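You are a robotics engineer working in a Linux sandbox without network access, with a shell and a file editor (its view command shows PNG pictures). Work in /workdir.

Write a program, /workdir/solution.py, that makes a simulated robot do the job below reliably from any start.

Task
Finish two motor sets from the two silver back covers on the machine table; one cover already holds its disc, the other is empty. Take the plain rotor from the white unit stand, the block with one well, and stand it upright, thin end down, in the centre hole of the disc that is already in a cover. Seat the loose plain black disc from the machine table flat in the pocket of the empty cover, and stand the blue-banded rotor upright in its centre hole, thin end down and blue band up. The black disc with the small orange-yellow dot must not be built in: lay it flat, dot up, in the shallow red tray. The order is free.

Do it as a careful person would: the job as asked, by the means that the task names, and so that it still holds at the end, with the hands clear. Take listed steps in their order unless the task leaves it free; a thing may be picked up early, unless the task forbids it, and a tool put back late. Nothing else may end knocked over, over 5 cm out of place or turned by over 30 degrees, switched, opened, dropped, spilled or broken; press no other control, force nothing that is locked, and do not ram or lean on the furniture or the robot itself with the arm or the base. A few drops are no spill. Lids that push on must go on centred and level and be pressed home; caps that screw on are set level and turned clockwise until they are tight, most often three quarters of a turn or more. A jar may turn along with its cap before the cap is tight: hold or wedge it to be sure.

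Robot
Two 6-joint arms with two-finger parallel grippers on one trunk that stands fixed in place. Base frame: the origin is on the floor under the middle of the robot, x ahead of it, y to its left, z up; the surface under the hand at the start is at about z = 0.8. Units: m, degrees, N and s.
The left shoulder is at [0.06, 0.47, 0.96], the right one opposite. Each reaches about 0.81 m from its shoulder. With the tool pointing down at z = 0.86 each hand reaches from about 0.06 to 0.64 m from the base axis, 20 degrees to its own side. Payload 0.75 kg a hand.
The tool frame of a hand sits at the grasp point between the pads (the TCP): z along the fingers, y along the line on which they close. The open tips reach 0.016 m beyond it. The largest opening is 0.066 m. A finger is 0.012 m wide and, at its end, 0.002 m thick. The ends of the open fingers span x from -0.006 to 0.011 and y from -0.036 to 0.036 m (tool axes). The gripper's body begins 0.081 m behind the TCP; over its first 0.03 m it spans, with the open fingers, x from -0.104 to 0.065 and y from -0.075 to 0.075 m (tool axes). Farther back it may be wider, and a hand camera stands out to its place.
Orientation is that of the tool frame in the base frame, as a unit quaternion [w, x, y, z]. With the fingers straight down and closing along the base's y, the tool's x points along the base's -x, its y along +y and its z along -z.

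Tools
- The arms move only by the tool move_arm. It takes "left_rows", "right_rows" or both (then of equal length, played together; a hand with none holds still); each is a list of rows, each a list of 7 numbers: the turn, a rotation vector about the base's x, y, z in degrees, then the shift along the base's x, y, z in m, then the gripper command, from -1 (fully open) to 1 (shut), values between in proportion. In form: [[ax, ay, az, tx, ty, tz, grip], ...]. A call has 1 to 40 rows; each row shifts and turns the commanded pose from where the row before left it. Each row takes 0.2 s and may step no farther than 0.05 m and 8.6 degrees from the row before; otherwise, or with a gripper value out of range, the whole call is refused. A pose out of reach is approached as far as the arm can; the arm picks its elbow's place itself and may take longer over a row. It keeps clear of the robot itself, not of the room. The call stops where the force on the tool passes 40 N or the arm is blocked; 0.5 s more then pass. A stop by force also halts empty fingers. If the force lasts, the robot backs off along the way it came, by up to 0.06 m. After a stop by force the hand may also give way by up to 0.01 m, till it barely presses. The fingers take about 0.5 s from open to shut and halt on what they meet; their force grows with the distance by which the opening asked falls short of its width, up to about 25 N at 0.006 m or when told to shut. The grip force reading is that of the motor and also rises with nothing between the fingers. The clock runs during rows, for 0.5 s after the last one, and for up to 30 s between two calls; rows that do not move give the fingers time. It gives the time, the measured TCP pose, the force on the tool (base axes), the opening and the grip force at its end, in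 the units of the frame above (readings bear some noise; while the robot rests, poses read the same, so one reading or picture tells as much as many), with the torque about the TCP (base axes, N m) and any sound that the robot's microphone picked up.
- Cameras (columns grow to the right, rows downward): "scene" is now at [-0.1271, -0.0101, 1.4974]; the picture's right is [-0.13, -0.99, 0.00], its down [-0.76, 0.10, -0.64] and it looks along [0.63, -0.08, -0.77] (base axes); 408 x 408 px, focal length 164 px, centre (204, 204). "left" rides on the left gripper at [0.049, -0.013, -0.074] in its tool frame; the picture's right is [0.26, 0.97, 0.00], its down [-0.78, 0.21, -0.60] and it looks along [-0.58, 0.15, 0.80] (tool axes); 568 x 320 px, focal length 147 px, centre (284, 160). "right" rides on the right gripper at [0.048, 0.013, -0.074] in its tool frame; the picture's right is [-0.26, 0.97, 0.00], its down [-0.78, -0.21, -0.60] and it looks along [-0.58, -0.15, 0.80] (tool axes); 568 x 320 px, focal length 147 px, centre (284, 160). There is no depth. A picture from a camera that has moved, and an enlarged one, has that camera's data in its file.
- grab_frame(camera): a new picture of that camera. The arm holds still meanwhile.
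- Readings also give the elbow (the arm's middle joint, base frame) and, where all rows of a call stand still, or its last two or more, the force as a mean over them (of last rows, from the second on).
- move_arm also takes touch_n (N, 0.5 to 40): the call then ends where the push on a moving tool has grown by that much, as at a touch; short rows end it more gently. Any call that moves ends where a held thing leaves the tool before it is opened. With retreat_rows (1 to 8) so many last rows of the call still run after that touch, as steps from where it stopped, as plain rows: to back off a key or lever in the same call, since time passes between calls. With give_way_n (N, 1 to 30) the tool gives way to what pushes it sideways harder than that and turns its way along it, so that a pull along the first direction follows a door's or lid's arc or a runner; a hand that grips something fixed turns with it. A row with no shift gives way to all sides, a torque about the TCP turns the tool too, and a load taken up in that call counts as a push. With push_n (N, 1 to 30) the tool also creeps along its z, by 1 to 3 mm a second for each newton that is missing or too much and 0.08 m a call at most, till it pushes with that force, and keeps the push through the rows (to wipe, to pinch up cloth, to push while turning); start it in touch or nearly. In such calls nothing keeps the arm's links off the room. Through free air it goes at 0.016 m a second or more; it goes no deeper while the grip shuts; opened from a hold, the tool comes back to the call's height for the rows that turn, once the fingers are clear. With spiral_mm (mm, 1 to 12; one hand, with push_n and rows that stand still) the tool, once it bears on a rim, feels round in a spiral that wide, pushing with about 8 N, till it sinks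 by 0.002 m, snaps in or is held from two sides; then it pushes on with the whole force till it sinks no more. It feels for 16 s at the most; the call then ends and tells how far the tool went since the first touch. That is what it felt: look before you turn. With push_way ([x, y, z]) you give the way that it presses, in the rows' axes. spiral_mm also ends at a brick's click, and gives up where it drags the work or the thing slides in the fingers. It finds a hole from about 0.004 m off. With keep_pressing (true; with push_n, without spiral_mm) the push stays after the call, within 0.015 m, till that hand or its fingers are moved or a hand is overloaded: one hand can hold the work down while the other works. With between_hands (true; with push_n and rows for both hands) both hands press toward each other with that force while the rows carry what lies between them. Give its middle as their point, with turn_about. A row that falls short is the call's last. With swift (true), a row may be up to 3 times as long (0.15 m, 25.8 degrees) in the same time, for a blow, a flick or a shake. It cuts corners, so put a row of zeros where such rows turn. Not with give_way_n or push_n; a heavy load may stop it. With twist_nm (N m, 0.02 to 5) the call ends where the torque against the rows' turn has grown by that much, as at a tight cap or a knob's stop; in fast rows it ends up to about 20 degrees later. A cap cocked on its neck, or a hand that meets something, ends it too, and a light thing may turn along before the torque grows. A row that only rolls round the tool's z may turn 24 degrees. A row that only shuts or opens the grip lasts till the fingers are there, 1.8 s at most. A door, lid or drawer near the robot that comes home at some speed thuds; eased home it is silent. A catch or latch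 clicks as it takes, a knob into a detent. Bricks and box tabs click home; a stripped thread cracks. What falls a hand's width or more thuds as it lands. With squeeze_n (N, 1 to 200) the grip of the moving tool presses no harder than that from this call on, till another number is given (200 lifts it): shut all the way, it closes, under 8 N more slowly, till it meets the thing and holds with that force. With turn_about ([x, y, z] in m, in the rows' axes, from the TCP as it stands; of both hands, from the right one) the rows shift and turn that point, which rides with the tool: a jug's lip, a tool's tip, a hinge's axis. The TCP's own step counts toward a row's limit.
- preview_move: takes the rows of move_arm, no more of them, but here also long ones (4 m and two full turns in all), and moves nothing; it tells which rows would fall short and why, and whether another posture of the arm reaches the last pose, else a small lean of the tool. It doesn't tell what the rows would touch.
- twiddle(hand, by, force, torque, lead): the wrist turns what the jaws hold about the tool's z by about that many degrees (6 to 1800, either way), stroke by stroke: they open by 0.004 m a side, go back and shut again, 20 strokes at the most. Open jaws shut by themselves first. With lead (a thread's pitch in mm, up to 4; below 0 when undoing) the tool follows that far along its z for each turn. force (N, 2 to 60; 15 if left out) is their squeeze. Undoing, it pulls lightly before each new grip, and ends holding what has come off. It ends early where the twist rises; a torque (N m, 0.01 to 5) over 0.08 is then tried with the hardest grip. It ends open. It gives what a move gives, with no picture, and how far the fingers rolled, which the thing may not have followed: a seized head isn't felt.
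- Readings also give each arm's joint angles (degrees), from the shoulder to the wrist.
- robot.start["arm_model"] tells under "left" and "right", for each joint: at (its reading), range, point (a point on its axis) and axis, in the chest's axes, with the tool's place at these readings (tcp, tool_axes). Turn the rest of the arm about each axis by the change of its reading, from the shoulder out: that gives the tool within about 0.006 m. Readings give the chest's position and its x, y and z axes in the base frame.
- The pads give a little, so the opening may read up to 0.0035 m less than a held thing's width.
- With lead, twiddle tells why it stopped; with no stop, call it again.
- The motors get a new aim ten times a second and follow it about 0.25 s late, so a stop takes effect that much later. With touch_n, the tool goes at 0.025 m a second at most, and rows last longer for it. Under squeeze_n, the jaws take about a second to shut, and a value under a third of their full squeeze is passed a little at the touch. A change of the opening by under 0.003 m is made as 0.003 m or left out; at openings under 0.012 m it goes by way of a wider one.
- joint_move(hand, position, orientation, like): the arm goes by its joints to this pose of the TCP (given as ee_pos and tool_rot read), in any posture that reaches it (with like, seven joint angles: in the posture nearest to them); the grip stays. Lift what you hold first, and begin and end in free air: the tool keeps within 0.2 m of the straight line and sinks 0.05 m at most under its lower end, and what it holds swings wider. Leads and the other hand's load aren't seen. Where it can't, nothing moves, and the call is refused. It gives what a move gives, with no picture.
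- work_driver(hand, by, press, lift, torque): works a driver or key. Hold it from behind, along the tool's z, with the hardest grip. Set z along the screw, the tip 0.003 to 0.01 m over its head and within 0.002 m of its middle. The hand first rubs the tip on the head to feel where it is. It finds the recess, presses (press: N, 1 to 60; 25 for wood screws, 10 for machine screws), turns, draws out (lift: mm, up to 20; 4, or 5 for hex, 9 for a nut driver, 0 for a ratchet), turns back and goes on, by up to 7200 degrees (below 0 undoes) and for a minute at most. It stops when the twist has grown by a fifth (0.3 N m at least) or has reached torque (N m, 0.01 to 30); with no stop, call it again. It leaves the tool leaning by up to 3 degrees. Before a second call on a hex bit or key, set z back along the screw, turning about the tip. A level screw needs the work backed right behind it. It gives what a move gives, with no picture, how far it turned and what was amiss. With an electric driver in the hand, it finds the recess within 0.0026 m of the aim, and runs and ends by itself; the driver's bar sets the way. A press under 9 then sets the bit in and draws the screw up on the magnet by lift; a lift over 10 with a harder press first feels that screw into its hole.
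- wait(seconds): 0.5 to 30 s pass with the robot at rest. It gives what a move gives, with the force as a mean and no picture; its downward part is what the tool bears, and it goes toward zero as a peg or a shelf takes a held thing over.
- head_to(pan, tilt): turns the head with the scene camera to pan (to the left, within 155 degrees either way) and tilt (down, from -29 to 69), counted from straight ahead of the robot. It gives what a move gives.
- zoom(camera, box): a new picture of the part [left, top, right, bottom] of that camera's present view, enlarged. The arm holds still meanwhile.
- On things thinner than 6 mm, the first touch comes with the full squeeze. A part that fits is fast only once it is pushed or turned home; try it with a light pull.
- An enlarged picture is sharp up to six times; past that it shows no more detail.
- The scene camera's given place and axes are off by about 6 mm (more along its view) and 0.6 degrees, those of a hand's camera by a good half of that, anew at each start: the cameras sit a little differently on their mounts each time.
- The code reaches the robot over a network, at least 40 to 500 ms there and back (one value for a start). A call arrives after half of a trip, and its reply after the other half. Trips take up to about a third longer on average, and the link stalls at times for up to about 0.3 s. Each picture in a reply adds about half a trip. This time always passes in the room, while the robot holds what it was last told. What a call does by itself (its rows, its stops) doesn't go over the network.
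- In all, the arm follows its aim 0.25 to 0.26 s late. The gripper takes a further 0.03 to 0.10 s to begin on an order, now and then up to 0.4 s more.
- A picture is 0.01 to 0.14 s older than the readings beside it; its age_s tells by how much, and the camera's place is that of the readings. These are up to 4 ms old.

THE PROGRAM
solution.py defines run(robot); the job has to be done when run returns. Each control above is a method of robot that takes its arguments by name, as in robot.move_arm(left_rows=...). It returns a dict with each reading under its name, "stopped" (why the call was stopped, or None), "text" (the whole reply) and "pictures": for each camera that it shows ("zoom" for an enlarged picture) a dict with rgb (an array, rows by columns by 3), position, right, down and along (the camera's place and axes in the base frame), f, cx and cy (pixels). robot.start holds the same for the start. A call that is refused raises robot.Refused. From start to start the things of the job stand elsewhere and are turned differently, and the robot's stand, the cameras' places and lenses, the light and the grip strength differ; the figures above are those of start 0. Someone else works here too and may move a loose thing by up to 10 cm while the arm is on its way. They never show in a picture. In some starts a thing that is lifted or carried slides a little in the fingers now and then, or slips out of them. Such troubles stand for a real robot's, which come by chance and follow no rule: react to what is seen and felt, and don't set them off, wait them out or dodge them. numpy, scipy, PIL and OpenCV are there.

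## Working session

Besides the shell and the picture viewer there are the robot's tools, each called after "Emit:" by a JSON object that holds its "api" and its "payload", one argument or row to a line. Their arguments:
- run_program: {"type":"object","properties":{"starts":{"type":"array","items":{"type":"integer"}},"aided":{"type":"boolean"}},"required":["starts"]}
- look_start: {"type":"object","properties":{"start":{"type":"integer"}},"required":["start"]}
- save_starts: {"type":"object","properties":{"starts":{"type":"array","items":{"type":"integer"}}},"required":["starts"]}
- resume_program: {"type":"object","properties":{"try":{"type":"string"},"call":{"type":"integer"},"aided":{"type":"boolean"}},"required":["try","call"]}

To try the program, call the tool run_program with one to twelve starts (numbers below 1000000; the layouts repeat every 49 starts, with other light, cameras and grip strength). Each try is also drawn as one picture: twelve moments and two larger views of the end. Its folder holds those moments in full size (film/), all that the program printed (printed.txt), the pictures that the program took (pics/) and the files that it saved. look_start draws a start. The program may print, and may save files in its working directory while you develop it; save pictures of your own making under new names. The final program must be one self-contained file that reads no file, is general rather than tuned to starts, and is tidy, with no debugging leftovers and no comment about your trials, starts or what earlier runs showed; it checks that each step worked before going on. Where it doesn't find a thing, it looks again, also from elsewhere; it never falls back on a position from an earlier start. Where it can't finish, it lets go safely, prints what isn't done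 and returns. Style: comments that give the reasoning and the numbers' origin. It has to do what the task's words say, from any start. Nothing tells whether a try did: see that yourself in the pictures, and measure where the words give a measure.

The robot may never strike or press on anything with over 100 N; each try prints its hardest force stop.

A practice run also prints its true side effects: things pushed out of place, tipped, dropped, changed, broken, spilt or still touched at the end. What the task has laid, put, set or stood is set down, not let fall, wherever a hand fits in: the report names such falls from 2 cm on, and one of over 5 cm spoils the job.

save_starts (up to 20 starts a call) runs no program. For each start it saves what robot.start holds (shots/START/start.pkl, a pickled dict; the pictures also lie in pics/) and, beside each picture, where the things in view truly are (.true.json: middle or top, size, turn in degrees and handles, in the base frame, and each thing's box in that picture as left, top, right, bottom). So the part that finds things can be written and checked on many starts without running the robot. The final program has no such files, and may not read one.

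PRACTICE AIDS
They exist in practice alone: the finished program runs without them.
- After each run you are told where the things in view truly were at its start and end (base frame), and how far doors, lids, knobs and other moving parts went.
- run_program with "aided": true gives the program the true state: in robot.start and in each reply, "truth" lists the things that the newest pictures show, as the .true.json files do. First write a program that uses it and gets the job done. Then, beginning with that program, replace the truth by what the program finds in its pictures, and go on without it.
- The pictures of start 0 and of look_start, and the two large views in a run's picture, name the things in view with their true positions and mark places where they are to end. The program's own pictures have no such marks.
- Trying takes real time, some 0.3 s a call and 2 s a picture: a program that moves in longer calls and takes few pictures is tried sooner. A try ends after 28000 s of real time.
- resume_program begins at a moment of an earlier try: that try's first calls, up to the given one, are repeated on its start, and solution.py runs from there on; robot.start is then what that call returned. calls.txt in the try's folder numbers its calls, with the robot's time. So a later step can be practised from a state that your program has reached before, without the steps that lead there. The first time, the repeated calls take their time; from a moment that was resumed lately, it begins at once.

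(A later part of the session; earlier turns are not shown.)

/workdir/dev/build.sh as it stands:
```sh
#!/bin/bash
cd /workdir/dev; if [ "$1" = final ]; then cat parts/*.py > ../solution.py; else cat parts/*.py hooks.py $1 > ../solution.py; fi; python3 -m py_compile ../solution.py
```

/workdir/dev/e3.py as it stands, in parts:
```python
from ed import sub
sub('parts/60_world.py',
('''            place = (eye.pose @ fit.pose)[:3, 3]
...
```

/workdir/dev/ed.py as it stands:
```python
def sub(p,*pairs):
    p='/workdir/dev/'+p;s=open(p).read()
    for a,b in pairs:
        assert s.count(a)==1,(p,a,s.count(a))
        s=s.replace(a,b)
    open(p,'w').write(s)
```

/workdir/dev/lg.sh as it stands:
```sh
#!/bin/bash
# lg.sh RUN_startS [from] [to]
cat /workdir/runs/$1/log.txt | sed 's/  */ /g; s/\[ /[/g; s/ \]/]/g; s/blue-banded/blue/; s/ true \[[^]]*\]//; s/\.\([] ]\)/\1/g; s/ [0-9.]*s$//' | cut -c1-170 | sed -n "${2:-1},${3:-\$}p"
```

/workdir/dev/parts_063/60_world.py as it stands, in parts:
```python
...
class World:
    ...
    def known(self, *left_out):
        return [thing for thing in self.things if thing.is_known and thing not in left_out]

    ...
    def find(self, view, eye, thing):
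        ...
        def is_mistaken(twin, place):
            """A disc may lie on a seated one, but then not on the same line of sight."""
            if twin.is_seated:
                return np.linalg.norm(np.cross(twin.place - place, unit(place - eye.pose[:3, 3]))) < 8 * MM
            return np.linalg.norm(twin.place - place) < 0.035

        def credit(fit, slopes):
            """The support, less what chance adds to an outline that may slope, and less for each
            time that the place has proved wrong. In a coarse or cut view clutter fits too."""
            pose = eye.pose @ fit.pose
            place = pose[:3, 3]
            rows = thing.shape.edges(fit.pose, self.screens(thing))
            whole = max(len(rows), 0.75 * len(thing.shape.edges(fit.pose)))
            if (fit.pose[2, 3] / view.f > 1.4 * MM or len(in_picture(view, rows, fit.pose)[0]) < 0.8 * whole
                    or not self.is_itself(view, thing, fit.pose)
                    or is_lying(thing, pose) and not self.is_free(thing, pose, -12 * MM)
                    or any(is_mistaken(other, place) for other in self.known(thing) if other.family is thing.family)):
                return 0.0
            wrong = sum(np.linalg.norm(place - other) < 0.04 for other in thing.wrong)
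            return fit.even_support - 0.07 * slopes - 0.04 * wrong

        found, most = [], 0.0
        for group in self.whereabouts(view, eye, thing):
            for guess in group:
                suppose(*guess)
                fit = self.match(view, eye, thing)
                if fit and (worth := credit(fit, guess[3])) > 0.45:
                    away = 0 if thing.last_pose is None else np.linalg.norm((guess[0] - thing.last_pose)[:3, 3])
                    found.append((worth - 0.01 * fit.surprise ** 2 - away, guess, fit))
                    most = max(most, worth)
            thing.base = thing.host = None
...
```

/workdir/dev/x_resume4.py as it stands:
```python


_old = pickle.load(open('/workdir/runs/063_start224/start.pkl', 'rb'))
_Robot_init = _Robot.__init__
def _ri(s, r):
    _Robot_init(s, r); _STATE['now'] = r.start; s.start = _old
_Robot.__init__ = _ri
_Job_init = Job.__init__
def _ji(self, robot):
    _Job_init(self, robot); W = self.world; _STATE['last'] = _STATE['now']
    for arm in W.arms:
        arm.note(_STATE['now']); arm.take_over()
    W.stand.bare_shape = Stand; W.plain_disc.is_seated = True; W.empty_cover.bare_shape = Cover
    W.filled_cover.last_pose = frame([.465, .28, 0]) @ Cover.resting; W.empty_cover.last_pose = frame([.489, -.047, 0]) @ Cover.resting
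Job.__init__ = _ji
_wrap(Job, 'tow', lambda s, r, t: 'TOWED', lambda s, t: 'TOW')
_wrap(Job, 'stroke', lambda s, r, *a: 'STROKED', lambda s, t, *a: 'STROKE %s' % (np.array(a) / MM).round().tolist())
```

View /workdir/runs/064_start224/film.png

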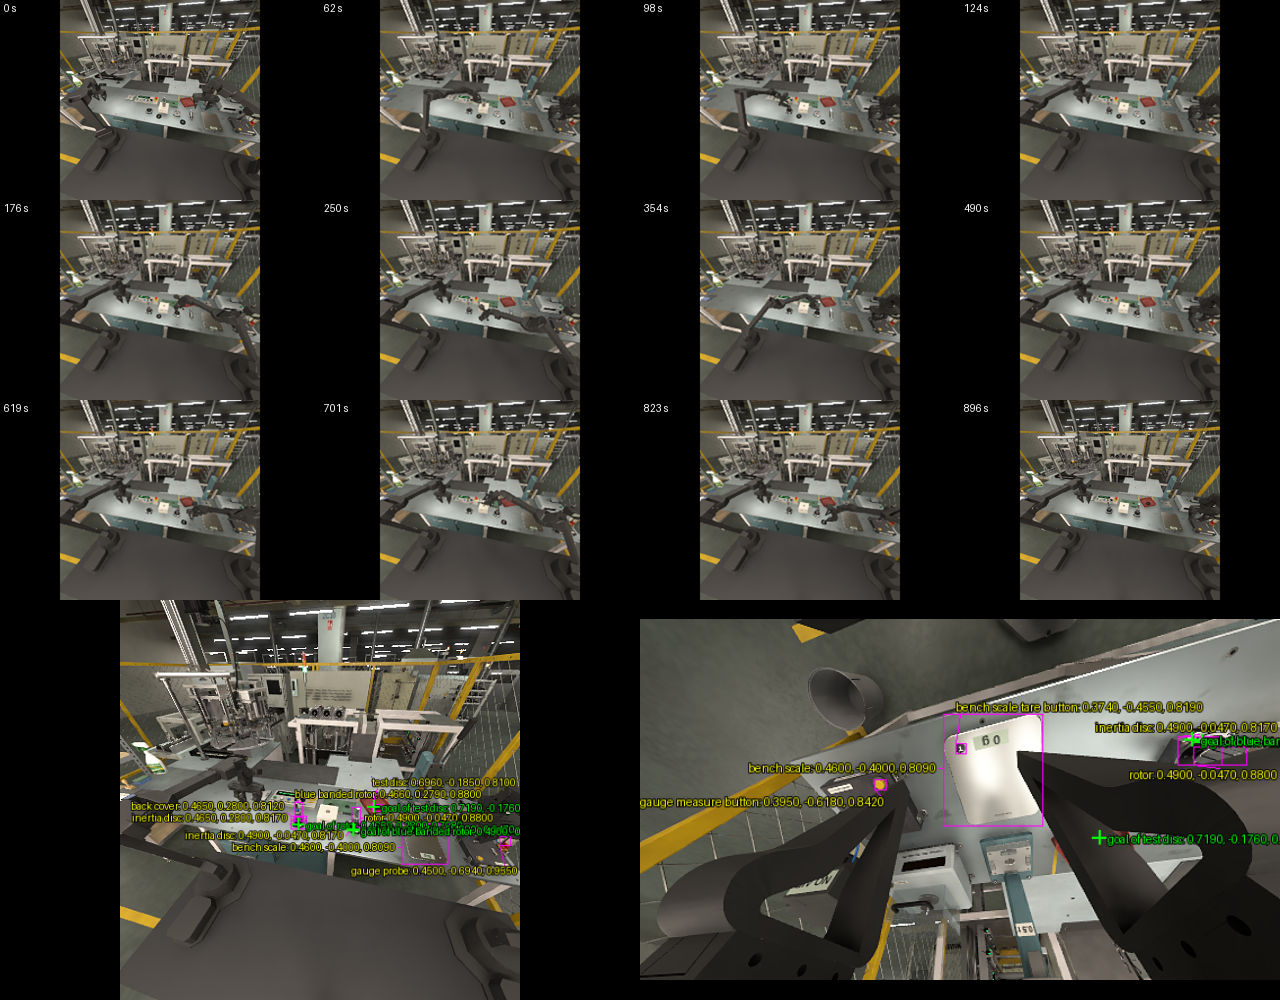

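```bash
cd /workdir/dev; python3 - <<'E'
from ed import sub
sub('parts/60_world.py',
('''            """A disc may lie on a seated one, but then not on the same line of sight."""
            if twin.is_seated:
''','''            """A disc may lie on a seated one, but then not on the same line of sight. Once both
            covers hold a disc, only their last places tell them apart."""
            if not twin.is_known:
                return (twin.family is Cover and self.plain_disc.is_seated and twin.last_pose is not None
                        and np.linalg.norm(twin.last_pose[:3, 3] - place) < 0.12)
            if twin.is_seated:
'''),
('''                    or any(is_mistaken(other, place) for other in self.known(thing) if other.family is thing.family)):
''','''                    or any(is_mistaken(twin, place) for twin in twins)):
'''),
('''        found, most = [], 0.0
        for group in self.whereabouts''','''        twins = [other for other in self.things if other.family is thing.family and other is not thing]
        found, most = [], 0.0
        for group in self.whereabouts'''))
E
./build.sh x_resume4.py; cat hooks.py | sed -n 1,140p
```

```text
# ================================================================ development only
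import pickle, time, traceback, os
np.set_printoptions(suppress=True, linewidth=220, precision=1)
_LOG = None; _STATE = dict(truth=[], clock=0, n=0, calls=0); _U = np.repeat([MM, DEG], 3)
def _log(*a): print('%6.1f c%-3d' % (_STATE['clock'], _STATE['calls']), *a, file=_LOG, flush=True)
_NAMES = {'stand': 'white unit stand', 'tray': 'red reject tray', 'filled cover': 'back cover', 'empty cover': 'back cover', 'built-in disc': 'inertia disc',
          'plain disc': 'inertia disc', 'dotted disc': 'test disc', 'plain rotor': 'rotor', 'blue-banded rotor': 'blue banded rotor'}
_OFF = {'stand': .034, 'tray': .015, 'filled cover': .012, 'empty cover': .012, 'built-in disc': -.0045, 'plain disc': -.0045, 'dotted disc': -.0032, 'plain rotor': .013, 'blue-banded rotor': .013}
def _err(thing):
    c = apply(thing.pose, _OFF[thing.name] * UP)
    T = [x for x in _STATE['truth'] if x['name'] == _NAMES[thing.name] and 'centre' in x]
    if not T: return 'at %s tilt %.1f' % (c * 1e3, tilt_of(thing.pose) / DEG)
    k = min(T, key=lambda x: np.linalg.norm(x['centre'] - c))
    return 'err %s tilt %.1f/%s true %s' % ((c - k['centre']) * 1e3, tilt_of(thing.pose) / DEG, k.get('tilt'), k['centre'])
class _Robot:
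    def __init__(s, r): s.r = r; s.start = r.start; s.Refused = r.Refused
    def __getattr__(s, name):
        def call(**kw):
            r = getattr(s.r, name)(**kw); _STATE['calls'] += 1
            if 'truth' in r and r.get('pictures'):
                new = [x for x in r['truth'] if 'centre' in x]
                twin = lambda x, y: x['name'] == y['name'] and (x['name'] not in ('back cover', 'inertia disc') or np.linalg.norm(np.subtract(x['centre'], y['centre'])) < 0.06)
                _STATE['truth'] = [x for x in _STATE['truth'] if not any(twin(x, y) for y in new)] + new
            _STATE['clock'] = r.get('clock', _STATE['clock']); _STATE['last'] = r
            return r
        return call
_best_fit = best_fit
def best_fit(view, outline_at, pose, spread, *a):
    f = _best_fit(view, outline_at, pose, spread, *a); _STATE['fit'] = (f, outline_at, pose, spread); return f
_measure = World.measure
def _m(self, view, eye, thing):
    t = time.process_time(); r = _measure(self, view, eye, thing); f, outline_at, pose, spread = _STATE['fit']; _STATE['n'] += 1
    _log('  v%03d' % _STATE['n'], eye.name, thing.name, 'HELD' if thing.holder else '', 'ok' if r else 'FAIL', 'f%d' % view.f,
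         f and 'sup %.2f n %d sur %.1f' % (f.support, f.count, f.surprise), _err(thing), '%.1fs' % (time.process_time() - t))
    if eye.arm or thing.holder:
        im = np.clip(view.rgb, 0, 255).astype(np.uint8).copy()
        for P, c in ((pose, (0, 255, 0)), (f and f.pose, (255, 0, 0))):
            if P is not None:
                for p in in_picture(view, outline_at(P), P)[1]: im[int(round(p[1])), int(round(p[0]))] = c
        cv2.imwrite('v%03d.png' % _STATE['n'], im[:, :, ::-1])
    if eye.arm or thing.holder or _STATE.get('saved') is not view or not r:
        _STATE['saved'] = view
        pickle.dump(dict(rgb=cv2.imencode('.png', np.clip(view.rgb, 0, 255).astype(np.uint8))[1], f=view.f, centre=view.centre, hidden=np.packbits(view.hidden), pose=pose, spread=spread, shape=thing.shape.__name__, name=thing.name, held=bool(thing.holder),
                     screens=self.screens(thing), fit=f and f.pose, ok=bool(r), eye=eye.name, read_pose=view.read_pose, truth=_STATE['truth'], joints=eye.arm and eye.arm.joints), open('v%03d.pkl' % _STATE['n'], 'wb'))
    return r
World.measure = _m
def _wrap(cls, name, after=None, before=None):
    old = getattr(cls, name)
    def new(self, *a, **k):
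        if before: _log(before(self, *a, **k))
        r = old(self, *a, **k)
        if after: _log(after(self, r, *a, **k))
        return r
    setattr(cls, name, new)
_wrap(World, 'find', lambda s, r, v, e, t: 'find %s %s' % (t.name, 'MISSING' if t.base is None else '%s %s' % (t.shape.__name__, _err(t))))
_wrap(World, 'measure_fingers', lambda s, r, a: 'fingers %s %s %s' % (a.side, a in s.measured, s.belief[a.keys[2]] / _U))
def _F(s): return np.array(_STATE['last'][s.side + '_ft_force']).round().astype(int)
_wrap(Arm, 'line', lambda s, r, p, g, *a, **k: ' line miss %s F %s over %.1f' % (-s.miss(s.joints, p, g)[0][:5] / _U[:5], _F(s), s.overload(s.joints)))
_wrap(Arm, 'edge_toward', lambda s, r, p, g, *a, **k: ' edge miss %s F %s' % (-s.miss(s.joints, p, g)[0][:5] / _U[:5], _F(s)))
_wrap(Arm, 'dip', lambda s, r, p, g: ' dip miss %s F %s' % (-s.miss(s.joints, p, g)[0][:5] / _U[:5], _F(s)))
_wrap(Planner, 'relieve', lambda s, r, a: ' relieved q %s over %.1f limit %.1f' % (a.joints / DEG, a.overload(a.joints), a.limit))
_follow = Arm.follow; _MOVES = []
def _f(self, path, free=True):
    before = self.joints.copy(); full = np.vstack([before, path]); way = np.tanh((full[-1] - full[-2]) / (0.01 * DEG)); aim = self.chain.solve(shifted(self.chain.pose(self.aim(full[-1], way)), self.bias[:3]) @ frame(axes=rot(self.bias[3:])))
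    _follow(self, path, free)
    _MOVES.append(dict(side=self.side, mass=self.held.shape.MASS if self.held else 0, path=full, way=way, aim=aim, after=self.joints.copy(), F=_STATE['last'][self.side + '_ft_force'], learn=free, call=_STATE['calls']))
    pickle.dump(_MOVES, open('moves.pkl', 'wb'))
Arm.follow = _f
_wrap(Arm, 'set_jaws', lambda s, r, o: ' jaws %.0f -> %.1f' % (o / MM, s.opening / MM))
_wrap(Planner, 'travel', lambda s, r, a, g: ' travel %s to %s miss %s q %s zero %s' % (a.side, g[:3, 3] * 1e3, twist_between(g, a.tool) / _U, a.joints / DEG, a.belief[a.keys[0]] / DEG))
_wrap(Job, 'take', lambda s, r, t, a, g, st: 'taken; grip error %s' % (twist_between(g, inverse(t.local)) / _U), lambda s, t, a, g, st: 'TAKE %s %s lean %.0f' % (t.name, a.side, np.arccos(-g[2, 2]) / DEG))
_wrap(Job, 'set_down', None, lambda s, a, b: 'SET %s' % a.held.name)
_wrap(Job, 'check_seat', lambda s, r, a, d: 'seat %s %s' % (d.is_seated, d.local[:3, 3] / MM))
_wrap(Job, 'push_home', None, lambda s, d: 'PUSH')
_wrap(Job, 'put_aside', None, lambda s, a, b=None: 'ASIDE %s %s' % (a.held.name, b and b.poses[0][:3, 2:].T))
_wrap(Job, 'put_down_here', None, lambda s, a: 'HERE')
_wrap(Arm, 'drag', None, lambda s, d: 'DRAG %s' % (d / MM))
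_wrap(Job, 'take_stock', lambda s, r: 'STOCK done %s' % [int(s.is_done(t)) for t in s.anchors])
_wrap(Job, 'search_by_hand', None, lambda s: 'SEARCH')
_print = print
def print(*a, **k):
    _print(*a, **k)
    if 'file' not in k: _log('PRINT', *a)
_run = run
def run(robot):
    global _LOG
    _LOG = open('log.txt', 'w'); t = time.time(); pickle.dump(robot.start, open('start.pkl', 'wb'))
    try: _run(_Robot(robot))
    except Exception: _log(traceback.format_exc()); _print('CRASH', traceback.format_exc().splitlines()[-1])
    _log('END real %.0f cpu %.0f' % (time.time() - t, time.process_time()))
_wrap(World, 'find_in_hand', lambda s, r, a: 'INHAND %s local %s %s' % (a.held.name, a.held.local[:3, 3] / MM, _err(a.held)))
_wrap(Job, 'turn_over', lambda s, r, a: 'TURNED', lambda s, a: 'TURN %s %s' % (a.held.name, a.side))
_wrap(World, 'is_face_up', lambda s, r, a: 'FACEUP %s' % r)
```

Emit:
{"api": "resume_program", "payload": {
  "try": "063_start224",
  "call": 124,
  "aided": true
}}

```text
start 224: the program ran to its end; ended at 518 s after 108 calls; force stops 0; side effects: none; picture: runs/065_start224/film.png
truly, at the start (base frame, m): rotor middle [0.527, 0.115, 0.912], turned -90.0 degrees; inertia disc bore top [0.465, 0.28, 0.798], turned -102.0 degrees; inertia disc middle [0.39, -0.111, 0.804], turned 40.0 degrees; back cover pocket top [0.489, -0.047, 0.813], turned -100.0 degrees; blue banded rotor middle [0.505, -0.203, 0.82], turned -90.0 degrees; inertia disc bore top [0.39, -0.111, 0.785], turned -137.0 degrees; test disc middle [0.412, 0.151, 0.806], turned -179.0 degrees; red reject tray top [0.719, -0.176, 0.803], turned -65.0 degrees; back cover middle [0.489, -0.047, 0.812], turned -98.0 degrees; bench scale middle [0.46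, -0.4, 0.809], turned -90.0 degrees; top drawer middle [0.486, 0.676, 0.637], slid to 0.0 (shut 0.0, open 0.34); bench scale tare button middle [0.374, -0.455, 0.819], slid to -0.0 (shut 0.0, open 0.002); back button middle [0.622, 0.45, 0.839], slid to -0.0 (shut 0.0, open 0.004)
truly, at the end (base frame, m): rotor middle [0.466, 0.279, 0.88], turned -108.0 degrees; inertia disc bore top [0.466, 0.28, 0.798], turned -102.0 degrees; inertia disc middle [0.489, -0.048, 0.817], turned 38.0 degrees; back cover pocket top [0.488, -0.048, 0.813], turned -100.0 degrees; blue banded rotor middle [0.489, -0.047, 0.88], turned 58.0 degrees; inertia disc bore top [0.489, -0.048, 0.798], turned -139.0 degrees; test disc middle [0.698, -0.185, 0.81], turned 120.0 degrees; red reject tray top [0.719, -0.176, 0.803], turned -65.0 degrees; bench scale tare button middle [0.374, -0.455, 0.819], slid to -0.0 (shut 0.0, open 0.002); bench scale middle [0.46, -0.4, 0.809], turned -90.0 degrees; gauge measure button middle [0.395, -0.618, 0.842], slid to -0.0 (shut 0.0, open 0.004); gauge probe middle [0.45, -0.694, 0.955], slid to -0.0 (shut 0.0, open 0.06); inertia disc middle [0.466, 0.28, 0.817], turned -90.0 degrees; back cover middle [0.465, 0.28, 0.812], turned -90.0 degrees; back button middle [0.622, 0.45, 0.839], slid to -0.0 (shut 0.0, open 0.004); press button middle [0.622, 0.4, 0.839], slid to -0.0 (shut 0.0, open 0.004)
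truly, parts that move: top drawer slides from 0 (shut) to 340 (open) mm: 0 at the start, 0 to 0 on the way, 0 at the end; bench scale tare button slides from 0 (shut) to 2 (open) mm: -0 at the start, -0 to -0 on the way, -0 at the end; back button slides from 0 (shut) to 4 (open) mm: -0 at the start, -0 to -0 on the way, -0 at the end; gauge measure button slides from 0 (shut) to 4 (open) mm: -0 at the start, -0 to -0 on the way, -0 at the end; gauge probe slides from 0 (shut) to 60 (open) mm: -0 at the start, -0 to -0 on the way, -0 at the end; press button slides from 0 (shut) to 4 (open) mm: -0 at the start, -0 to -0 on the way, -0 at the end; index button slides from 0 (shut) to 4 (open) mm: -0 at the start, -0 to -0 on the way, -0 at the end; counter reset button slides from 0 (shut) to 4 (open) mm: -0 at the start, -0 to -0 on the way, -0 at the end
no hand could bring the dotted disc to its place from where it was seen
```

```bash
cd /workdir/dev; ./lg.sh 065_start224 | cut -c1-170 | grep -v " v[0-9][0-9][0-9] \| miss " | head -80
```

```text
 0.0 c1 fingers right True [0.5 1.3 3.3 0.2 -0.1 -0]
 0.0 c2 fingers left True [-1.6 2.8 -4.6 0 0 0]
 0.0 c11 find stand Stand at [534.8 110 834] tilt 0.0
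 0.0 c11 find tray Tray at [727.2 -181.2 815] tilt 0.0
 0.0 c11 find filled cover FullCover err [8.7 -2.5 -0] tilt 0.0/0
 0.0 c11 find empty cover Cover err [32.5 -331.2 -0] tilt 0.0/0
 0.0 c11 find dotted disc Disc err [26.5 -4.2 -22.1] tilt 0.1/0
 0.0 c11 find blue rotor BlueRotor err [3.4 -3.5 -0] tilt 90.0/90
 0.0 c11 find plain rotor Rotor err [4.8 -4.6 -0] tilt 0.1/0
 0.0 c11 STOCK done [1, 1, 0, 0]
 0.0 c11 TOW
 0.0 c11 SEARCH
 321.5 c28 find dotted disc Disc err [2.3 -1.8 2.8] tilt 1.9/0
 368.7 c29 PRINT no hand could bring the dotted disc to its place from where it was seen
 368.7 c29 fingers right True [0.4 1.3 3.4 0.2 0 -0]
 368.7 c29 fingers left True [-1.6 2.8 -4.6 0 0 0]
 368.7 c38 STOCK done [1, 1, 0, 0]
 368.7 c38 TAKE dotted disc right lean 45
 378.1 c39 jaws 66 -> 65.9
 391.7 c41 fingers right True [0.4 1.3 3.4 0.2 0 -0]
 402.8 c49 jaws 0 -> 58.5
 402.8 c50 taken; grip error [-2.1 -0.2 -0.4 0.3 0.4 -0]
 402.8 c50 SET dotted disc
 410.1 c53 relieved q [37.2 61.8 33 28.9 63.2 -32.5] over -0.2 limit 10.7
 427.6 c61 jaws 66 -> 65.9
 431.1 c63 TAKE blue rotor right lean 65
 435.0 c64 jaws 54 -> 54.0
 446.1 c66 fingers right True [0.5 1.1 3.4 0.1 -0 -0.1]
 458.8 c74 jaws 0 -> 39.6
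 458.8 c75 taken; grip error [0 0 0.3 -0.1 -0.5 0]
 458.8 c75 SET blue rotor
 458.8 c75 DRAG [-90 -0 -0]
 469.1 c79 relieved q [29.3 38.2 74.6 17.3 89 11.5] over -0.4 limit 10.7
 499.6 c95 jaws 54 -> 54.4
 512.2 c99 fingers right True [0.5 1 3.3 0.1 -0 -0.1]
 512.2 c99 fingers left True [-1.6 2.8 -4.6 0 0 0]
 512.2 c108 STOCK done [1, 1, 1, 1]
 512.2 c108 END real 281 cpu 61
```

```bash
cd /workdir/dev; cp -r parts parts_065; ./build.sh
```

```text
(no output)
```

Emit:
{"api": "run_program", "payload": {
  "starts": [231,232,233,234,235,245,246,247,248,249,250,251],
  "aided": true
}}

```text
start 231: the program ran to its end; ended at 271 s after 157 calls; force stops 0; side effects: none; picture: runs/066_start231/film.png
truly, at the start (base frame, m): rotor middle [0.527, 0.065, 0.912], turned -90.0 degrees; inertia disc bore top [0.465, 0.23, 0.798], turned -102.0 degrees; inertia disc middle [0.36, -0.203, 0.804], turned -26.0 degrees; back cover pocket top [0.509, -0.152, 0.813], turned -30.0 degrees; blue banded rotor middle [0.505, -0.253, 0.82], turned -90.0 degrees; inertia disc bore top [0.36, -0.203, 0.785], turned 157.0 degrees; test disc middle [0.381, 0.045, 0.806], turned 53.0 degrees; red reject tray top [0.7, -0.251, 0.803], turned -64.0 degrees; back cover middle [0.509, -0.152, 0.812], turned -28.0 degrees; top drawer middle [0.486, 0.626, 0.637], slid to 0.0 (shut 0.0, open 0.34); bench scale middle [0.46, -0.45, 0.809], turned -90.0 degrees
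truly, at the end (base frame, m): rotor middle [0.466, 0.229, 0.88], turned -108.0 degrees; inertia disc bore top [0.465, 0.23, 0.798], turned -102.0 degrees; inertia disc middle [0.508, -0.15, 0.817], turned -43.0 degrees; back cover pocket top [0.508, -0.151, 0.813], turned -30.0 degrees; blue banded rotor middle [0.509, -0.15, 0.88], turned 69.0 degrees; inertia disc bore top [0.508, -0.15, 0.798], turned 140.0 degrees; test disc middle [0.679, -0.262, 0.81], turned 27.0 degrees; red reject tray top [0.7, -0.251, 0.803], turned -64.0 degrees; bench scale tare button middle [0.374, -0.505, 0.819], slid to -0.0 (shut 0.0, open 0.002); bench scale middle [0.46, -0.45, 0.809], turned -90.0 degrees; gauge measure button middle [0.395, -0.668, 0.842], slid to -0.0 (shut 0.0, open 0.004); inertia disc middle [0.465, 0.23, 0.817], turned -90.0 degrees; back cover middle [0.465, 0.23, 0.812], turned -90.0 degrees; arbor press ram middle [0.71, -0.45, 1.123], slid to 0.0 (shut 0.0, open 0.039); back cover middle [0.508, -0.151, 0.812], turned -28.0 degrees; arbor press lever middle [0.716, -0.495, 1.228], turned to -0.0 degrees (shut 0.0, open 90.0)
truly, parts that move: top drawer slides from 0 (shut) to 340 (open) mm: 0 at the start, 0 to 0 on the way, 0 at the end; gauge measure button slides from 0 (shut) to 4 (open) mm: -0 at the start, -0 to -0 on the way, -0 at the end; arbor press ram slides from 0 (shut) to 39 (open) mm: 0 at the start, 0 to 0 on the way, 0 at the end; arbor press lever turns from 0 (shut) to 90 (open) degrees: -0 at the start, -0 to -0 on the way, -0 at the end; gauge air valve turns from 0 (shut) to 90 (open) degrees: 0 at the start, 0 to 0 on the way, 0 at the end; bench scale tare button slides from 0 (shut) to 2 (open) mm: -0 at the start, -0 to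 -0 on the way, -0 at the end; index button slides from 0 (shut) to 4 (open) mm: -0 at the start, -0 to -0 on the way, -0 at the end; back button slides from 0 (shut) to 4 (open) mm: -0 at the start, -0 to -0 on the way, -0 at the end

start 232: the program ran to its end; ended at 266 s after 177 calls; force stops 0; side effects: none; picture: runs/066_start232/film.png
truly, at the start (base frame, m): rotor middle [0.477, 0.015, 0.912], turned -90.0 degrees; inertia disc bore top [0.415, 0.18, 0.798], turned -102.0 degrees; inertia disc middle [0.303, -0.297, 0.804], turned -127.0 degrees; back cover pocket top [0.431, -0.178, 0.813], turned 138.0 degrees; blue banded rotor middle [0.455, -0.303, 0.82], turned -90.0 degrees; inertia disc bore top [0.303, -0.297, 0.785], turned 56.0 degrees; test disc middle [0.297, 0.025, 0.806], turned 21.0 degrees; red reject tray top [0.69, -0.286, 0.803], turned 29.0 degrees; back cover middle [0.431, -0.178, 0.812], turned 140.0 degrees; bench scale middle [0.41, -0.5, 0.809], turned -90.0 degrees; bench scale tare button middle [0.324, -0.555, 0.819], slid to -0.0 (shut 0.0, open 0.002); arbor press ram middle [0.66, -0.5, 1.123], slid to 0.0 (shut 0.0, open 0.039); white unit stand middle [0.477, 0.015, 0.834], turned -90.0 degrees; red reject tray middle [0.69, -0.286, 0.815], turned 29.0 degrees; top drawer middle [0.436, 0.576, 0.637], slid to 0.0 (shut 0.0, open 0.34); arbor press lever middle [0.666, -0.545, 1.228], turned to -0.0 degrees (shut 0.0, open 90.0)
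truly, at the end (base frame, m): rotor middle [0.417, 0.179, 0.88], turned -91.0 degrees; inertia disc bore top [0.418, 0.179, 0.798], turned -102.0 degrees; inertia disc middle [0.432, -0.177, 0.817], turned -173.0 degrees; back cover pocket top [0.431, -0.177, 0.813], turned 138.0 degrees; blue banded rotor middle [0.431, -0.176, 0.88], turned 84.0 degrees; inertia disc bore top [0.432, -0.177, 0.798], turned 10.0 degrees; test disc middle [0.67, -0.296, 0.81], turned -3.0 degrees; red reject tray top [0.69, -0.286, 0.803], turned 29.0 degrees; bench scale tare button middle [0.324, -0.555, 0.819], slid to -0.0 (shut 0.0, open 0.002); bench scale middle [0.41, -0.5, 0.809], turned -90.0 degrees; gauge measure button middle [0.345, -0.718, 0.842], slid to -0.0 (shut 0.0, open 0.004); arbor press ram middle [0.66, -0.5, 1.123], slid to 0.0 (shut 0.0, open 0.039); inertia disc middle [0.418, 0.179, 0.817], turned -90.0 degrees; back cover middle [0.416, 0.179, 0.812], turned -90.0 degrees; gauge probe middle [0.4, -0.794, 0.955], slid to -0.0 (shut 0.0, open 0.06); back cover middle [0.431, -0.177, 0.812], turned 140.0 degrees
truly, parts that move: bench scale tare button slides from 0 (shut) to 2 (open) mm: -0 at the start, -0 to -0 on the way, -0 at the end; arbor press ram slides from 0 (shut) to 39 (open) mm: 0 at the start, 0 to 0 on the way, 0 at the end; top drawer slides from 0 (shut) to 340 (open) mm: 0 at the start, 0 to 0 on the way, 0 at the end; arbor press lever turns from 0 (shut) to 90 (open) degrees: -0 at the start, -0 to -0 on the way, -0 at the end; gauge measure button slides from 0 (shut) to 4 (open) mm: -0 at the start, -0 to -0 on the way, -0 at the end; gauge probe slides from 0 (shut) to 60 (open) mm: -0 at the start, -0 to -0 on the way, -0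 at the end; index button slides from 0 (shut) to 4 (open) mm: -0 at the start, -0 to -0 on the way, -0 at the end; back button slides from 0 (shut) to 4 (open) mm: -0 at the start, -0 to -0 on the way, -0 at the end
the right camera does not show the plain disc where it should be

start 233: the program ran to its end; ended at 246 s after 157 calls; force stops 0; side effects: none; picture: runs/066_start233/film.png
truly, at the start (base frame, m): rotor middle [0.477, 0.065, 0.912], turned -90.0 degrees; inertia disc bore top [0.415, 0.23, 0.798], turned -102.0 degrees; inertia disc middle [0.303, -0.165, 0.804], turned -52.0 degrees; back cover pocket top [0.444, -0.065, 0.813], turned 60.0 degrees; blue banded rotor middle [0.455, -0.252, 0.82], turned -90.0 degrees; inertia disc bore top [0.303, -0.165, 0.785], turned 131.0 degrees; test disc middle [0.303, 0.049, 0.806], turned -127.0 degrees; red reject tray top [0.665, -0.206, 0.803], turned -11.0 degrees; back cover middle [0.444, -0.065, 0.812], turned 62.0 degrees; top drawer middle [0.436, 0.626, 0.637], slid to 0.0 (shut 0.0, open 0.34); bench scale middle [0.41, -0.45, 0.809], turned -90.0 degrees; white unit stand middle [0.477, 0.065, 0.834], turned -90.0 degrees; bench scale tare button middle [0.324, -0.505, 0.819], slid to -0.0 (shut 0.0, open 0.002)
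truly, at the end (base frame, m): rotor middle [0.416, 0.229, 0.88], turned -92.0 degrees; inertia disc bore top [0.416, 0.23, 0.798], turned -102.0 degrees; inertia disc middle [0.444, -0.064, 0.817], turned -47.0 degrees; back cover pocket top [0.444, -0.064, 0.813], turned 59.0 degrees; blue banded rotor middle [0.445, -0.063, 0.88], turned 69.0 degrees; inertia disc bore top [0.444, -0.064, 0.798], turned 136.0 degrees; test disc middle [0.644, -0.2, 0.81], turned -178.0 degrees; red reject tray top [0.665, -0.206, 0.803], turned -11.0 degrees; bench scale tare button middle [0.324, -0.505, 0.819], slid to -0.0 (shut 0.0, open 0.002); bench scale middle [0.41, -0.45, 0.809], turned -90.0 degrees; gauge measure button middle [0.345, -0.668, 0.842], slid to -0.0 (shut 0.0, open 0.004); gauge probe middle [0.4, -0.744, 0.955], slid to -0.0 (shut 0.0, open 0.06); inertia disc middle [0.416, 0.23, 0.817], turned -90.0 degrees; back cover middle [0.415, 0.23, 0.812], turned -90.0 degrees; arbor press ram middle [0.66, -0.45, 1.123], slid to 0.0 (shut 0.0, open 0.039); arbor press lever middle [0.666, -0.495, 1.228], turned to -0.0 degrees (shut 0.0, open 90.0)
truly, parts that move: top drawer slides from 0 (shut) to 340 (open) mm: 0 at the start, 0 to 0 on the way, 0 at the end; bench scale tare button slides from 0 (shut) to 2 (open) mm: -0 at the start, -0 to -0 on the way, -0 at the end; gauge measure button slides from 0 (shut) to 4 (open) mm: -0 at the start, -0 to -0 on the way, -0 at the end; gauge probe slides from 0 (shut) to 60 (open) mm: -0 at the start, -0 to -0 on the way, -0 at the end; arbor press ram slides from 0 (shut) to 39 (open) mm: 0 at the start, 0 to 0 on the way, 0 at the end; arbor press lever turns from 0 (shut) to 90 (open) degrees: -0 at the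 start, -0 to -0 on the way, -0 at the end; gauge air valve turns from 0 (shut) to 90 (open) degrees: 0 at the start, 0 to 0 on the way, 0 at the end; index button slides from 0 (shut) to 4 (open) mm: -0 at the start, -0 to -0 on the way, -0 at the end

start 234: the program ran to its end; ended at 293 s after 153 calls; force stops 0; side effects: none; picture: runs/066_start234/film.png
truly, at the start (base frame, m): rotor middle [0.477, 0.065, 0.912], turned -90.0 degrees; inertia disc bore top [0.415, 0.23, 0.798], turned -102.0 degrees; inertia disc middle [0.342, -0.17, 0.804], turned -3.0 degrees; back cover pocket top [0.465, -0.066, 0.813], turned 171.0 degrees; blue banded rotor middle [0.455, -0.253, 0.82], turned -90.0 degrees; inertia disc bore top [0.342, -0.17, 0.785], turned 180.0 degrees; test disc middle [0.303, -0.013, 0.806], turned 156.0 degrees; red reject tray top [0.748, -0.252, 0.803], turned 74.0 degrees; index button middle [0.572, 0.45, 0.839], slid to -0.0 (shut 0.0, open 0.004); back cover middle [0.465, -0.066, 0.812], turned 173.0 degrees; top drawer middle [0.436, 0.626, 0.637], slid to 0.0 (shut 0.0, open 0.34); white unit stand middle [0.477, 0.065, 0.834], turned -90.0 degrees; bench scale middle [0.41, -0.45, 0.809], turned -90.0 degrees; bench scale tare button middle [0.324, -0.505, 0.819], slid to -0.0 (shut 0.0, open 0.002); arbor press ram middle [0.66, -0.45, 1.123], slid to 0.0 (shut 0.0, open 0.039)
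truly, at the end (base frame, m): rotor middle [0.416, 0.229, 0.88], turned -89.0 degrees; inertia disc bore top [0.416, 0.229, 0.798], turned -102.0 degrees; inertia disc middle [0.466, -0.064, 0.817], turned -4.0 degrees; back cover pocket top [0.466, -0.065, 0.813], turned 171.0 degrees; blue banded rotor middle [0.466, -0.064, 0.88], turned 83.0 degrees; inertia disc bore top [0.466, -0.064, 0.798], turned 179.0 degrees; test disc middle [0.718, -0.268, 0.81], turned 173.0 degrees; red reject tray top [0.748, -0.252, 0.803], turned 74.0 degrees; bench scale tare button middle [0.324, -0.505, 0.819], slid to -0.0 (shut 0.0, open 0.002); bench scale middle [0.41, -0.45, 0.809], turned -90.0 degrees; gauge measure button middle [0.345, -0.668, 0.842], slid to -0.0 (shut 0.0, open 0.004); index button middle [0.572, 0.45, 0.839], slid to -0.0 (shut 0.0, open 0.004); inertia disc middle [0.416, 0.229, 0.817], turned -90.0 degrees; gauge probe middle [0.4, -0.744, 0.955], slid to -0.0 (shut 0.0, open 0.06); back cover middle [0.415, 0.23, 0.812], turned -90.0 degrees; arbor press ram middle [0.66, -0.45, 1.123], slid to 0.0 (shut 0.0, open 0.039)
truly, parts that move: index button slides from 0 (shut) to 4 (open) mm: -0 at the start, -0 to -0 on the way, -0 at the end; top drawer slides from 0 (shut) to 340 (open) mm: 0 at the start, 0 to 0 on the way, 0 at the end; bench scale tare button slides from 0 (shut) to 2 (open) mm: -0 at the start, -0 to -0 on the way, -0 at the end; arbor press ram slides from 0 (shut) to 39 (open) mm: 0 at the start, 0 to 0 on the way, 0 at the end; gauge measure button slides from 0 (shut) to 4 (open) mm: -0 at the start, -0 to -0 on the way, -0 at the end; gauge probe slides from 0 (shut) to 60 (open) mm: -0 at the start, -0 to -0 on the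 way, -0 at the end; arbor press lever turns from 0 (shut) to 90 (open) degrees: -0 at the start, -0 to -0 on the way, -0 at the end; back button slides from 0 (shut) to 4 (open) mm: -0 at the start, -0 to -0 on the way, -0 at the end

start 235: the program ran to its end; ended at 302 s after 180 calls; force stops 0; side effects: none; picture: runs/066_start235/film.png
truly, at the start (base frame, m): rotor middle [0.477, 0.065, 0.912], turned -90.0 degrees; inertia disc bore top [0.415, 0.23, 0.798], turned -102.0 degrees; inertia disc middle [0.299, -0.198, 0.804], turned 6.0 degrees; back cover pocket top [0.444, -0.059, 0.813], turned -36.0 degrees; blue banded rotor middle [0.455, -0.253, 0.82], turned -90.0 degrees; inertia disc bore top [0.299, -0.198, 0.785], turned -171.0 degrees; test disc middle [0.339, -0.018, 0.806], turned -81.0 degrees; red reject tray top [0.699, -0.242, 0.803], turned 153.0 degrees; white unit stand middle [0.477, 0.065, 0.834], turned -90.0 degrees; back cover middle [0.444, -0.059, 0.812], turned -34.0 degrees; inertia disc middle [0.415, 0.23, 0.817], turned -90.0 degrees; back cover middle [0.415, 0.23, 0.812], turned -90.0 degrees; green rack middle [0.595, 0.01, 0.811], turned -90.0 degrees; red emergency stop middle [0.615, 0.195, 0.858], slid to 0.0 (shut 0.0, open 0.008); bench scale middle [0.41, -0.45, 0.809], turned -90.0 degrees; press power switch middle [0.576, 0.25, 0.844], turned to 90.0 degrees (shut 0.0, open 90.0)
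truly, at the end (base frame, m): rotor middle [0.416, 0.229, 0.88], turned -103.0 degrees; inertia disc bore top [0.415, 0.229, 0.798], turned -102.0 degrees; inertia disc middle [0.443, -0.059, 0.817], turned 5.0 degrees; back cover pocket top [0.444, -0.059, 0.813], turned -36.0 degrees; blue banded rotor middle [0.444, -0.058, 0.88], turned 71.0 degrees; inertia disc bore top [0.443, -0.059, 0.798], turned -172.0 degrees; test disc middle [0.697, -0.241, 0.81], turned -60.0 degrees; red reject tray top [0.699, -0.242, 0.803], turned 153.0 degrees; bench scale tare button middle [0.324, -0.505, 0.819], slid to -0.0 (shut 0.0, open 0.002); bench scale middle [0.41, -0.45, 0.809], turned -90.0 degrees; gauge measure button middle [0.345, -0.668, 0.842], slid to -0.0 (shut 0.0, open 0.004); inertia disc middle [0.415, 0.229, 0.817], turned -90.0 degrees; gauge probe middle [0.4, -0.744, 0.955], slid to -0.0 (shut 0.0, open 0.06); back cover middle [0.415, 0.23, 0.812], turned -90.0 degrees; arbor press ram middle [0.66, -0.45, 1.123], slid to 0.0 (shut 0.0, open 0.039); press power switch middle [0.576, 0.25, 0.844], turned to 90.0 degrees (shut 0.0, open 90.0)
truly, parts that move: red emergency stop slides from 0 (shut) to 8 (open) mm: 0 at the start, 0 to 0 on the way, 0 at the end; press power switch turns from 0 (shut) to 90 (open) degrees: 90 at the start, 90 to 90 on the way, 90 at the end; bench scale tare button slides from 0 (shut) to 2 (open) mm: -0 at the start, -0 to -0 on the way, -0 at the end; gauge measure button slides from 0 (shut) to 4 (open) mm: -0 at the start, -0 to -0 on the way, -0 at the end; gauge probe slides from 0 (shut) to 60 (open) mm: -0 at the start, -0 to -0 on the way, -0 at the end; arbor press ram slides from 0 (shut) to 39 (open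) mm: 0 at the start, 0 to 0 on the way, 0 at the end; index button slides from 0 (shut) to 4 (open) mm: -0 at the start, -0 to -0 on the way, -0 at the end; back button slides from 0 (shut) to 4 (open) mm: -0 at the start, -0 to -0 on the way, -0 at the end
the right arm stopped: stopped in row 5 (right hand): the held thing left the tool; the commanded pose is now the measured one
the dotted disc is not in the fingers, which read 0 mm

start 245: the program ran to its end; ended at 299 s after 177 calls; force stops 0; side effects: none; picture: runs/066_start245/film.png
truly, at the start (base frame, m): rotor middle [0.477, 0.065, 0.912], turned -90.0 degrees; inertia disc bore top [0.415, 0.23, 0.798], turned -102.0 degrees; inertia disc middle [0.358, -0.09, 0.804], turned -128.0 degrees; back cover pocket top [0.466, -0.138, 0.813], turned -85.0 degrees; blue banded rotor middle [0.455, -0.253, 0.82], turned -90.0 degrees; inertia disc bore top [0.358, -0.09, 0.785], turned 55.0 degrees; test disc middle [0.353, 0.067, 0.806], turned 76.0 degrees; red reject tray top [0.658, -0.267, 0.803], turned 90.0 degrees; back cover middle [0.466, -0.138, 0.812], turned -83.0 degrees; top drawer middle [0.436, 0.626, 0.637], slid to 0.0 (shut 0.0, open 0.34); bench scale middle [0.41, -0.45, 0.809], turned -90.0 degrees; bench scale tare button middle [0.324, -0.505, 0.819], slid to -0.0 (shut 0.0, open 0.002); white unit stand middle [0.477, 0.065, 0.834], turned -90.0 degrees; arbor press ram middle [0.66, -0.45, 1.123], slid to 0.0 (shut 0.0, open 0.039)
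truly, at the end (base frame, m): rotor middle [0.415, 0.23, 0.88], turned -104.0 degrees; inertia disc bore top [0.415, 0.23, 0.798], turned -102.0 degrees; inertia disc middle [0.465, -0.138, 0.817], turned -142.0 degrees; back cover pocket top [0.466, -0.138, 0.813], turned -85.0 degrees; blue banded rotor middle [0.466, -0.138, 0.88], turned 84.0 degrees; inertia disc bore top [0.465, -0.138, 0.798], turned 41.0 degrees; test disc middle [0.635, -0.267, 0.81], turned 34.0 degrees; red reject tray top [0.658, -0.267, 0.803], turned 90.0 degrees; bench scale tare button middle [0.324, -0.505, 0.819], slid to -0.0 (shut 0.0, open 0.002); bench scale middle [0.41, -0.45, 0.809], turned -90.0 degrees; gauge measure button middle [0.345, -0.668, 0.842], slid to -0.0 (shut 0.0, open 0.004); inertia disc middle [0.415, 0.23, 0.817], turned -90.0 degrees; back cover middle [0.415, 0.23, 0.812], turned -90.0 degrees; gauge probe middle [0.4, -0.744, 0.955], slid to -0.0 (shut 0.0, open 0.06); arbor press ram middle [0.66, -0.45, 1.123], slid to 0.0 (shut 0.0, open 0.039); press power switch middle [0.576, 0.25, 0.844], turned to 90.0 degrees (shut 0.0, open 90.0)
truly, parts that move: top drawer slides from 0 (shut) to 340 (open) mm: 0 at the start, 0 to 0 on the way, 0 at the end; bench scale tare button slides from 0 (shut) to 2 (open) mm: -0 at the start, -0 to -0 on the way, -0 at the end; arbor press ram slides from 0 (shut) to 39 (open) mm: 0 at the start, 0 to 0 on the way, 0 at the end; gauge measure button slides from 0 (shut) to 4 (open) mm: -0 at the start, -0 to -0 on the way, -0 at the end; gauge probe slides from 0 (shut) to 60 (open) mm: -0 at the start, -0 to -0 on the way, -0 at the end; arbor press lever turns from 0 (shut) to 90 (open) degrees: -0 at the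 start, -0 to -0 on the way, -0 at the end; press power switch turns from 0 (shut) to 90 (open) degrees: 90 at the start, 90 to 90 on the way, 90 at the end; index button slides from 0 (shut) to 4 (open) mm: -0 at the start, -0 to -0 on the way, -0 at the end
the left camera does not show the plain rotor where it should be

start 246: the program ran to its end; ended at 266 s after 167 calls; force stops 0; side effects: none; picture: runs/066_start246/film.png
truly, at the start (base frame, m): rotor middle [0.477, 0.015, 0.912], turned -90.0 degrees; inertia disc bore top [0.415, 0.18, 0.798], turned -102.0 degrees; inertia disc middle [0.308, -0.147, 0.804], turned 114.0 degrees; back cover pocket top [0.461, -0.1, 0.813], turned 173.0 degrees; blue banded rotor middle [0.455, -0.303, 0.82], turned -90.0 degrees; inertia disc bore top [0.308, -0.147, 0.785], turned -63.0 degrees; test disc middle [0.323, 0.053, 0.806], turned 171.0 degrees; red reject tray top [0.742, -0.263, 0.803], turned 2.0 degrees; inertia disc middle [0.415, 0.18, 0.817], turned -90.0 degrees; back cover middle [0.415, 0.18, 0.812], turned -90.0 degrees; white unit stand middle [0.477, 0.015, 0.834], turned -90.0 degrees; back cover middle [0.461, -0.1, 0.812], turned 175.0 degrees; press power switch middle [0.576, 0.2, 0.844], turned to 90.0 degrees (shut 0.0, open 90.0); red emergency stop middle [0.615, 0.145, 0.858], slid to 0.0 (shut 0.0, open 0.008); green rack middle [0.595, -0.04, 0.811], turned -90.0 degrees
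truly, at the end (base frame, m): rotor middle [0.415, 0.179, 0.88], turned -95.0 degrees; inertia disc bore top [0.415, 0.179, 0.798], turned -102.0 degrees; inertia disc middle [0.462, -0.1, 0.817], turned 109.0 degrees; back cover pocket top [0.461, -0.1, 0.813], turned 173.0 degrees; blue banded rotor middle [0.462, -0.1, 0.88], turned 71.0 degrees; inertia disc bore top [0.462, -0.1, 0.798], turned -68.0 degrees; test disc middle [0.717, -0.267, 0.81], turned 125.0 degrees; red reject tray top [0.742, -0.263, 0.803], turned 2.0 degrees; bench scale tare button middle [0.324, -0.555, 0.819], slid to -0.0 (shut 0.0, open 0.002); bench scale middle [0.41, -0.5, 0.809], turned -90.0 degrees; gauge measure button middle [0.345, -0.718, 0.842], slid to -0.0 (shut 0.0, open 0.004); arbor press ram middle [0.66, -0.5, 1.123], slid to 0.0 (shut 0.0, open 0.039); inertia disc middle [0.415, 0.179, 0.817], turned -90.0 degrees; back cover middle [0.415, 0.18, 0.812], turned -90.0 degrees; gauge probe middle [0.4, -0.794, 0.955], slid to -0.0 (shut 0.0, open 0.06); press power switch middle [0.576, 0.2, 0.844], turned to 90.0 degrees (shut 0.0, open 90.0)
truly, parts that move: press power switch turns from 0 (shut) to 90 (open) degrees: 90 at the start, 90 to 90 on the way, 90 at the end; red emergency stop slides from 0 (shut) to 8 (open) mm: 0 at the start, 0 to 0 on the way, 0 at the end; bench scale tare button slides from 0 (shut) to 2 (open) mm: -0 at the start, -0 to -0 on the way, -0 at the end; gauge measure button slides from 0 (shut) to 4 (open) mm: -0 at the start, -0 to -0 on the way, -0 at the end; arbor press ram slides from 0 (shut) to 39 (open) mm: 0 at the start, 0 to 0 on the way, 0 at the end; gauge probe slides from 0 (shut) to 60 (open) mm: -0 at the start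, -0 to -0 on the way, -0 at the end; index button slides from 0 (shut) to 4 (open) mm: -0 at the start, -0 to -0 on the way, -0 at the end; back button slides from 0 (shut) to 4 (open) mm: -0 at the start, -0 to -0 on the way, -0 at the end
the right camera does not show the dotted disc where it should be

start 247: the program ran to its end; ended at 251 s after 155 calls; force stops 0; side effects: none; picture: runs/066_start247/film.png
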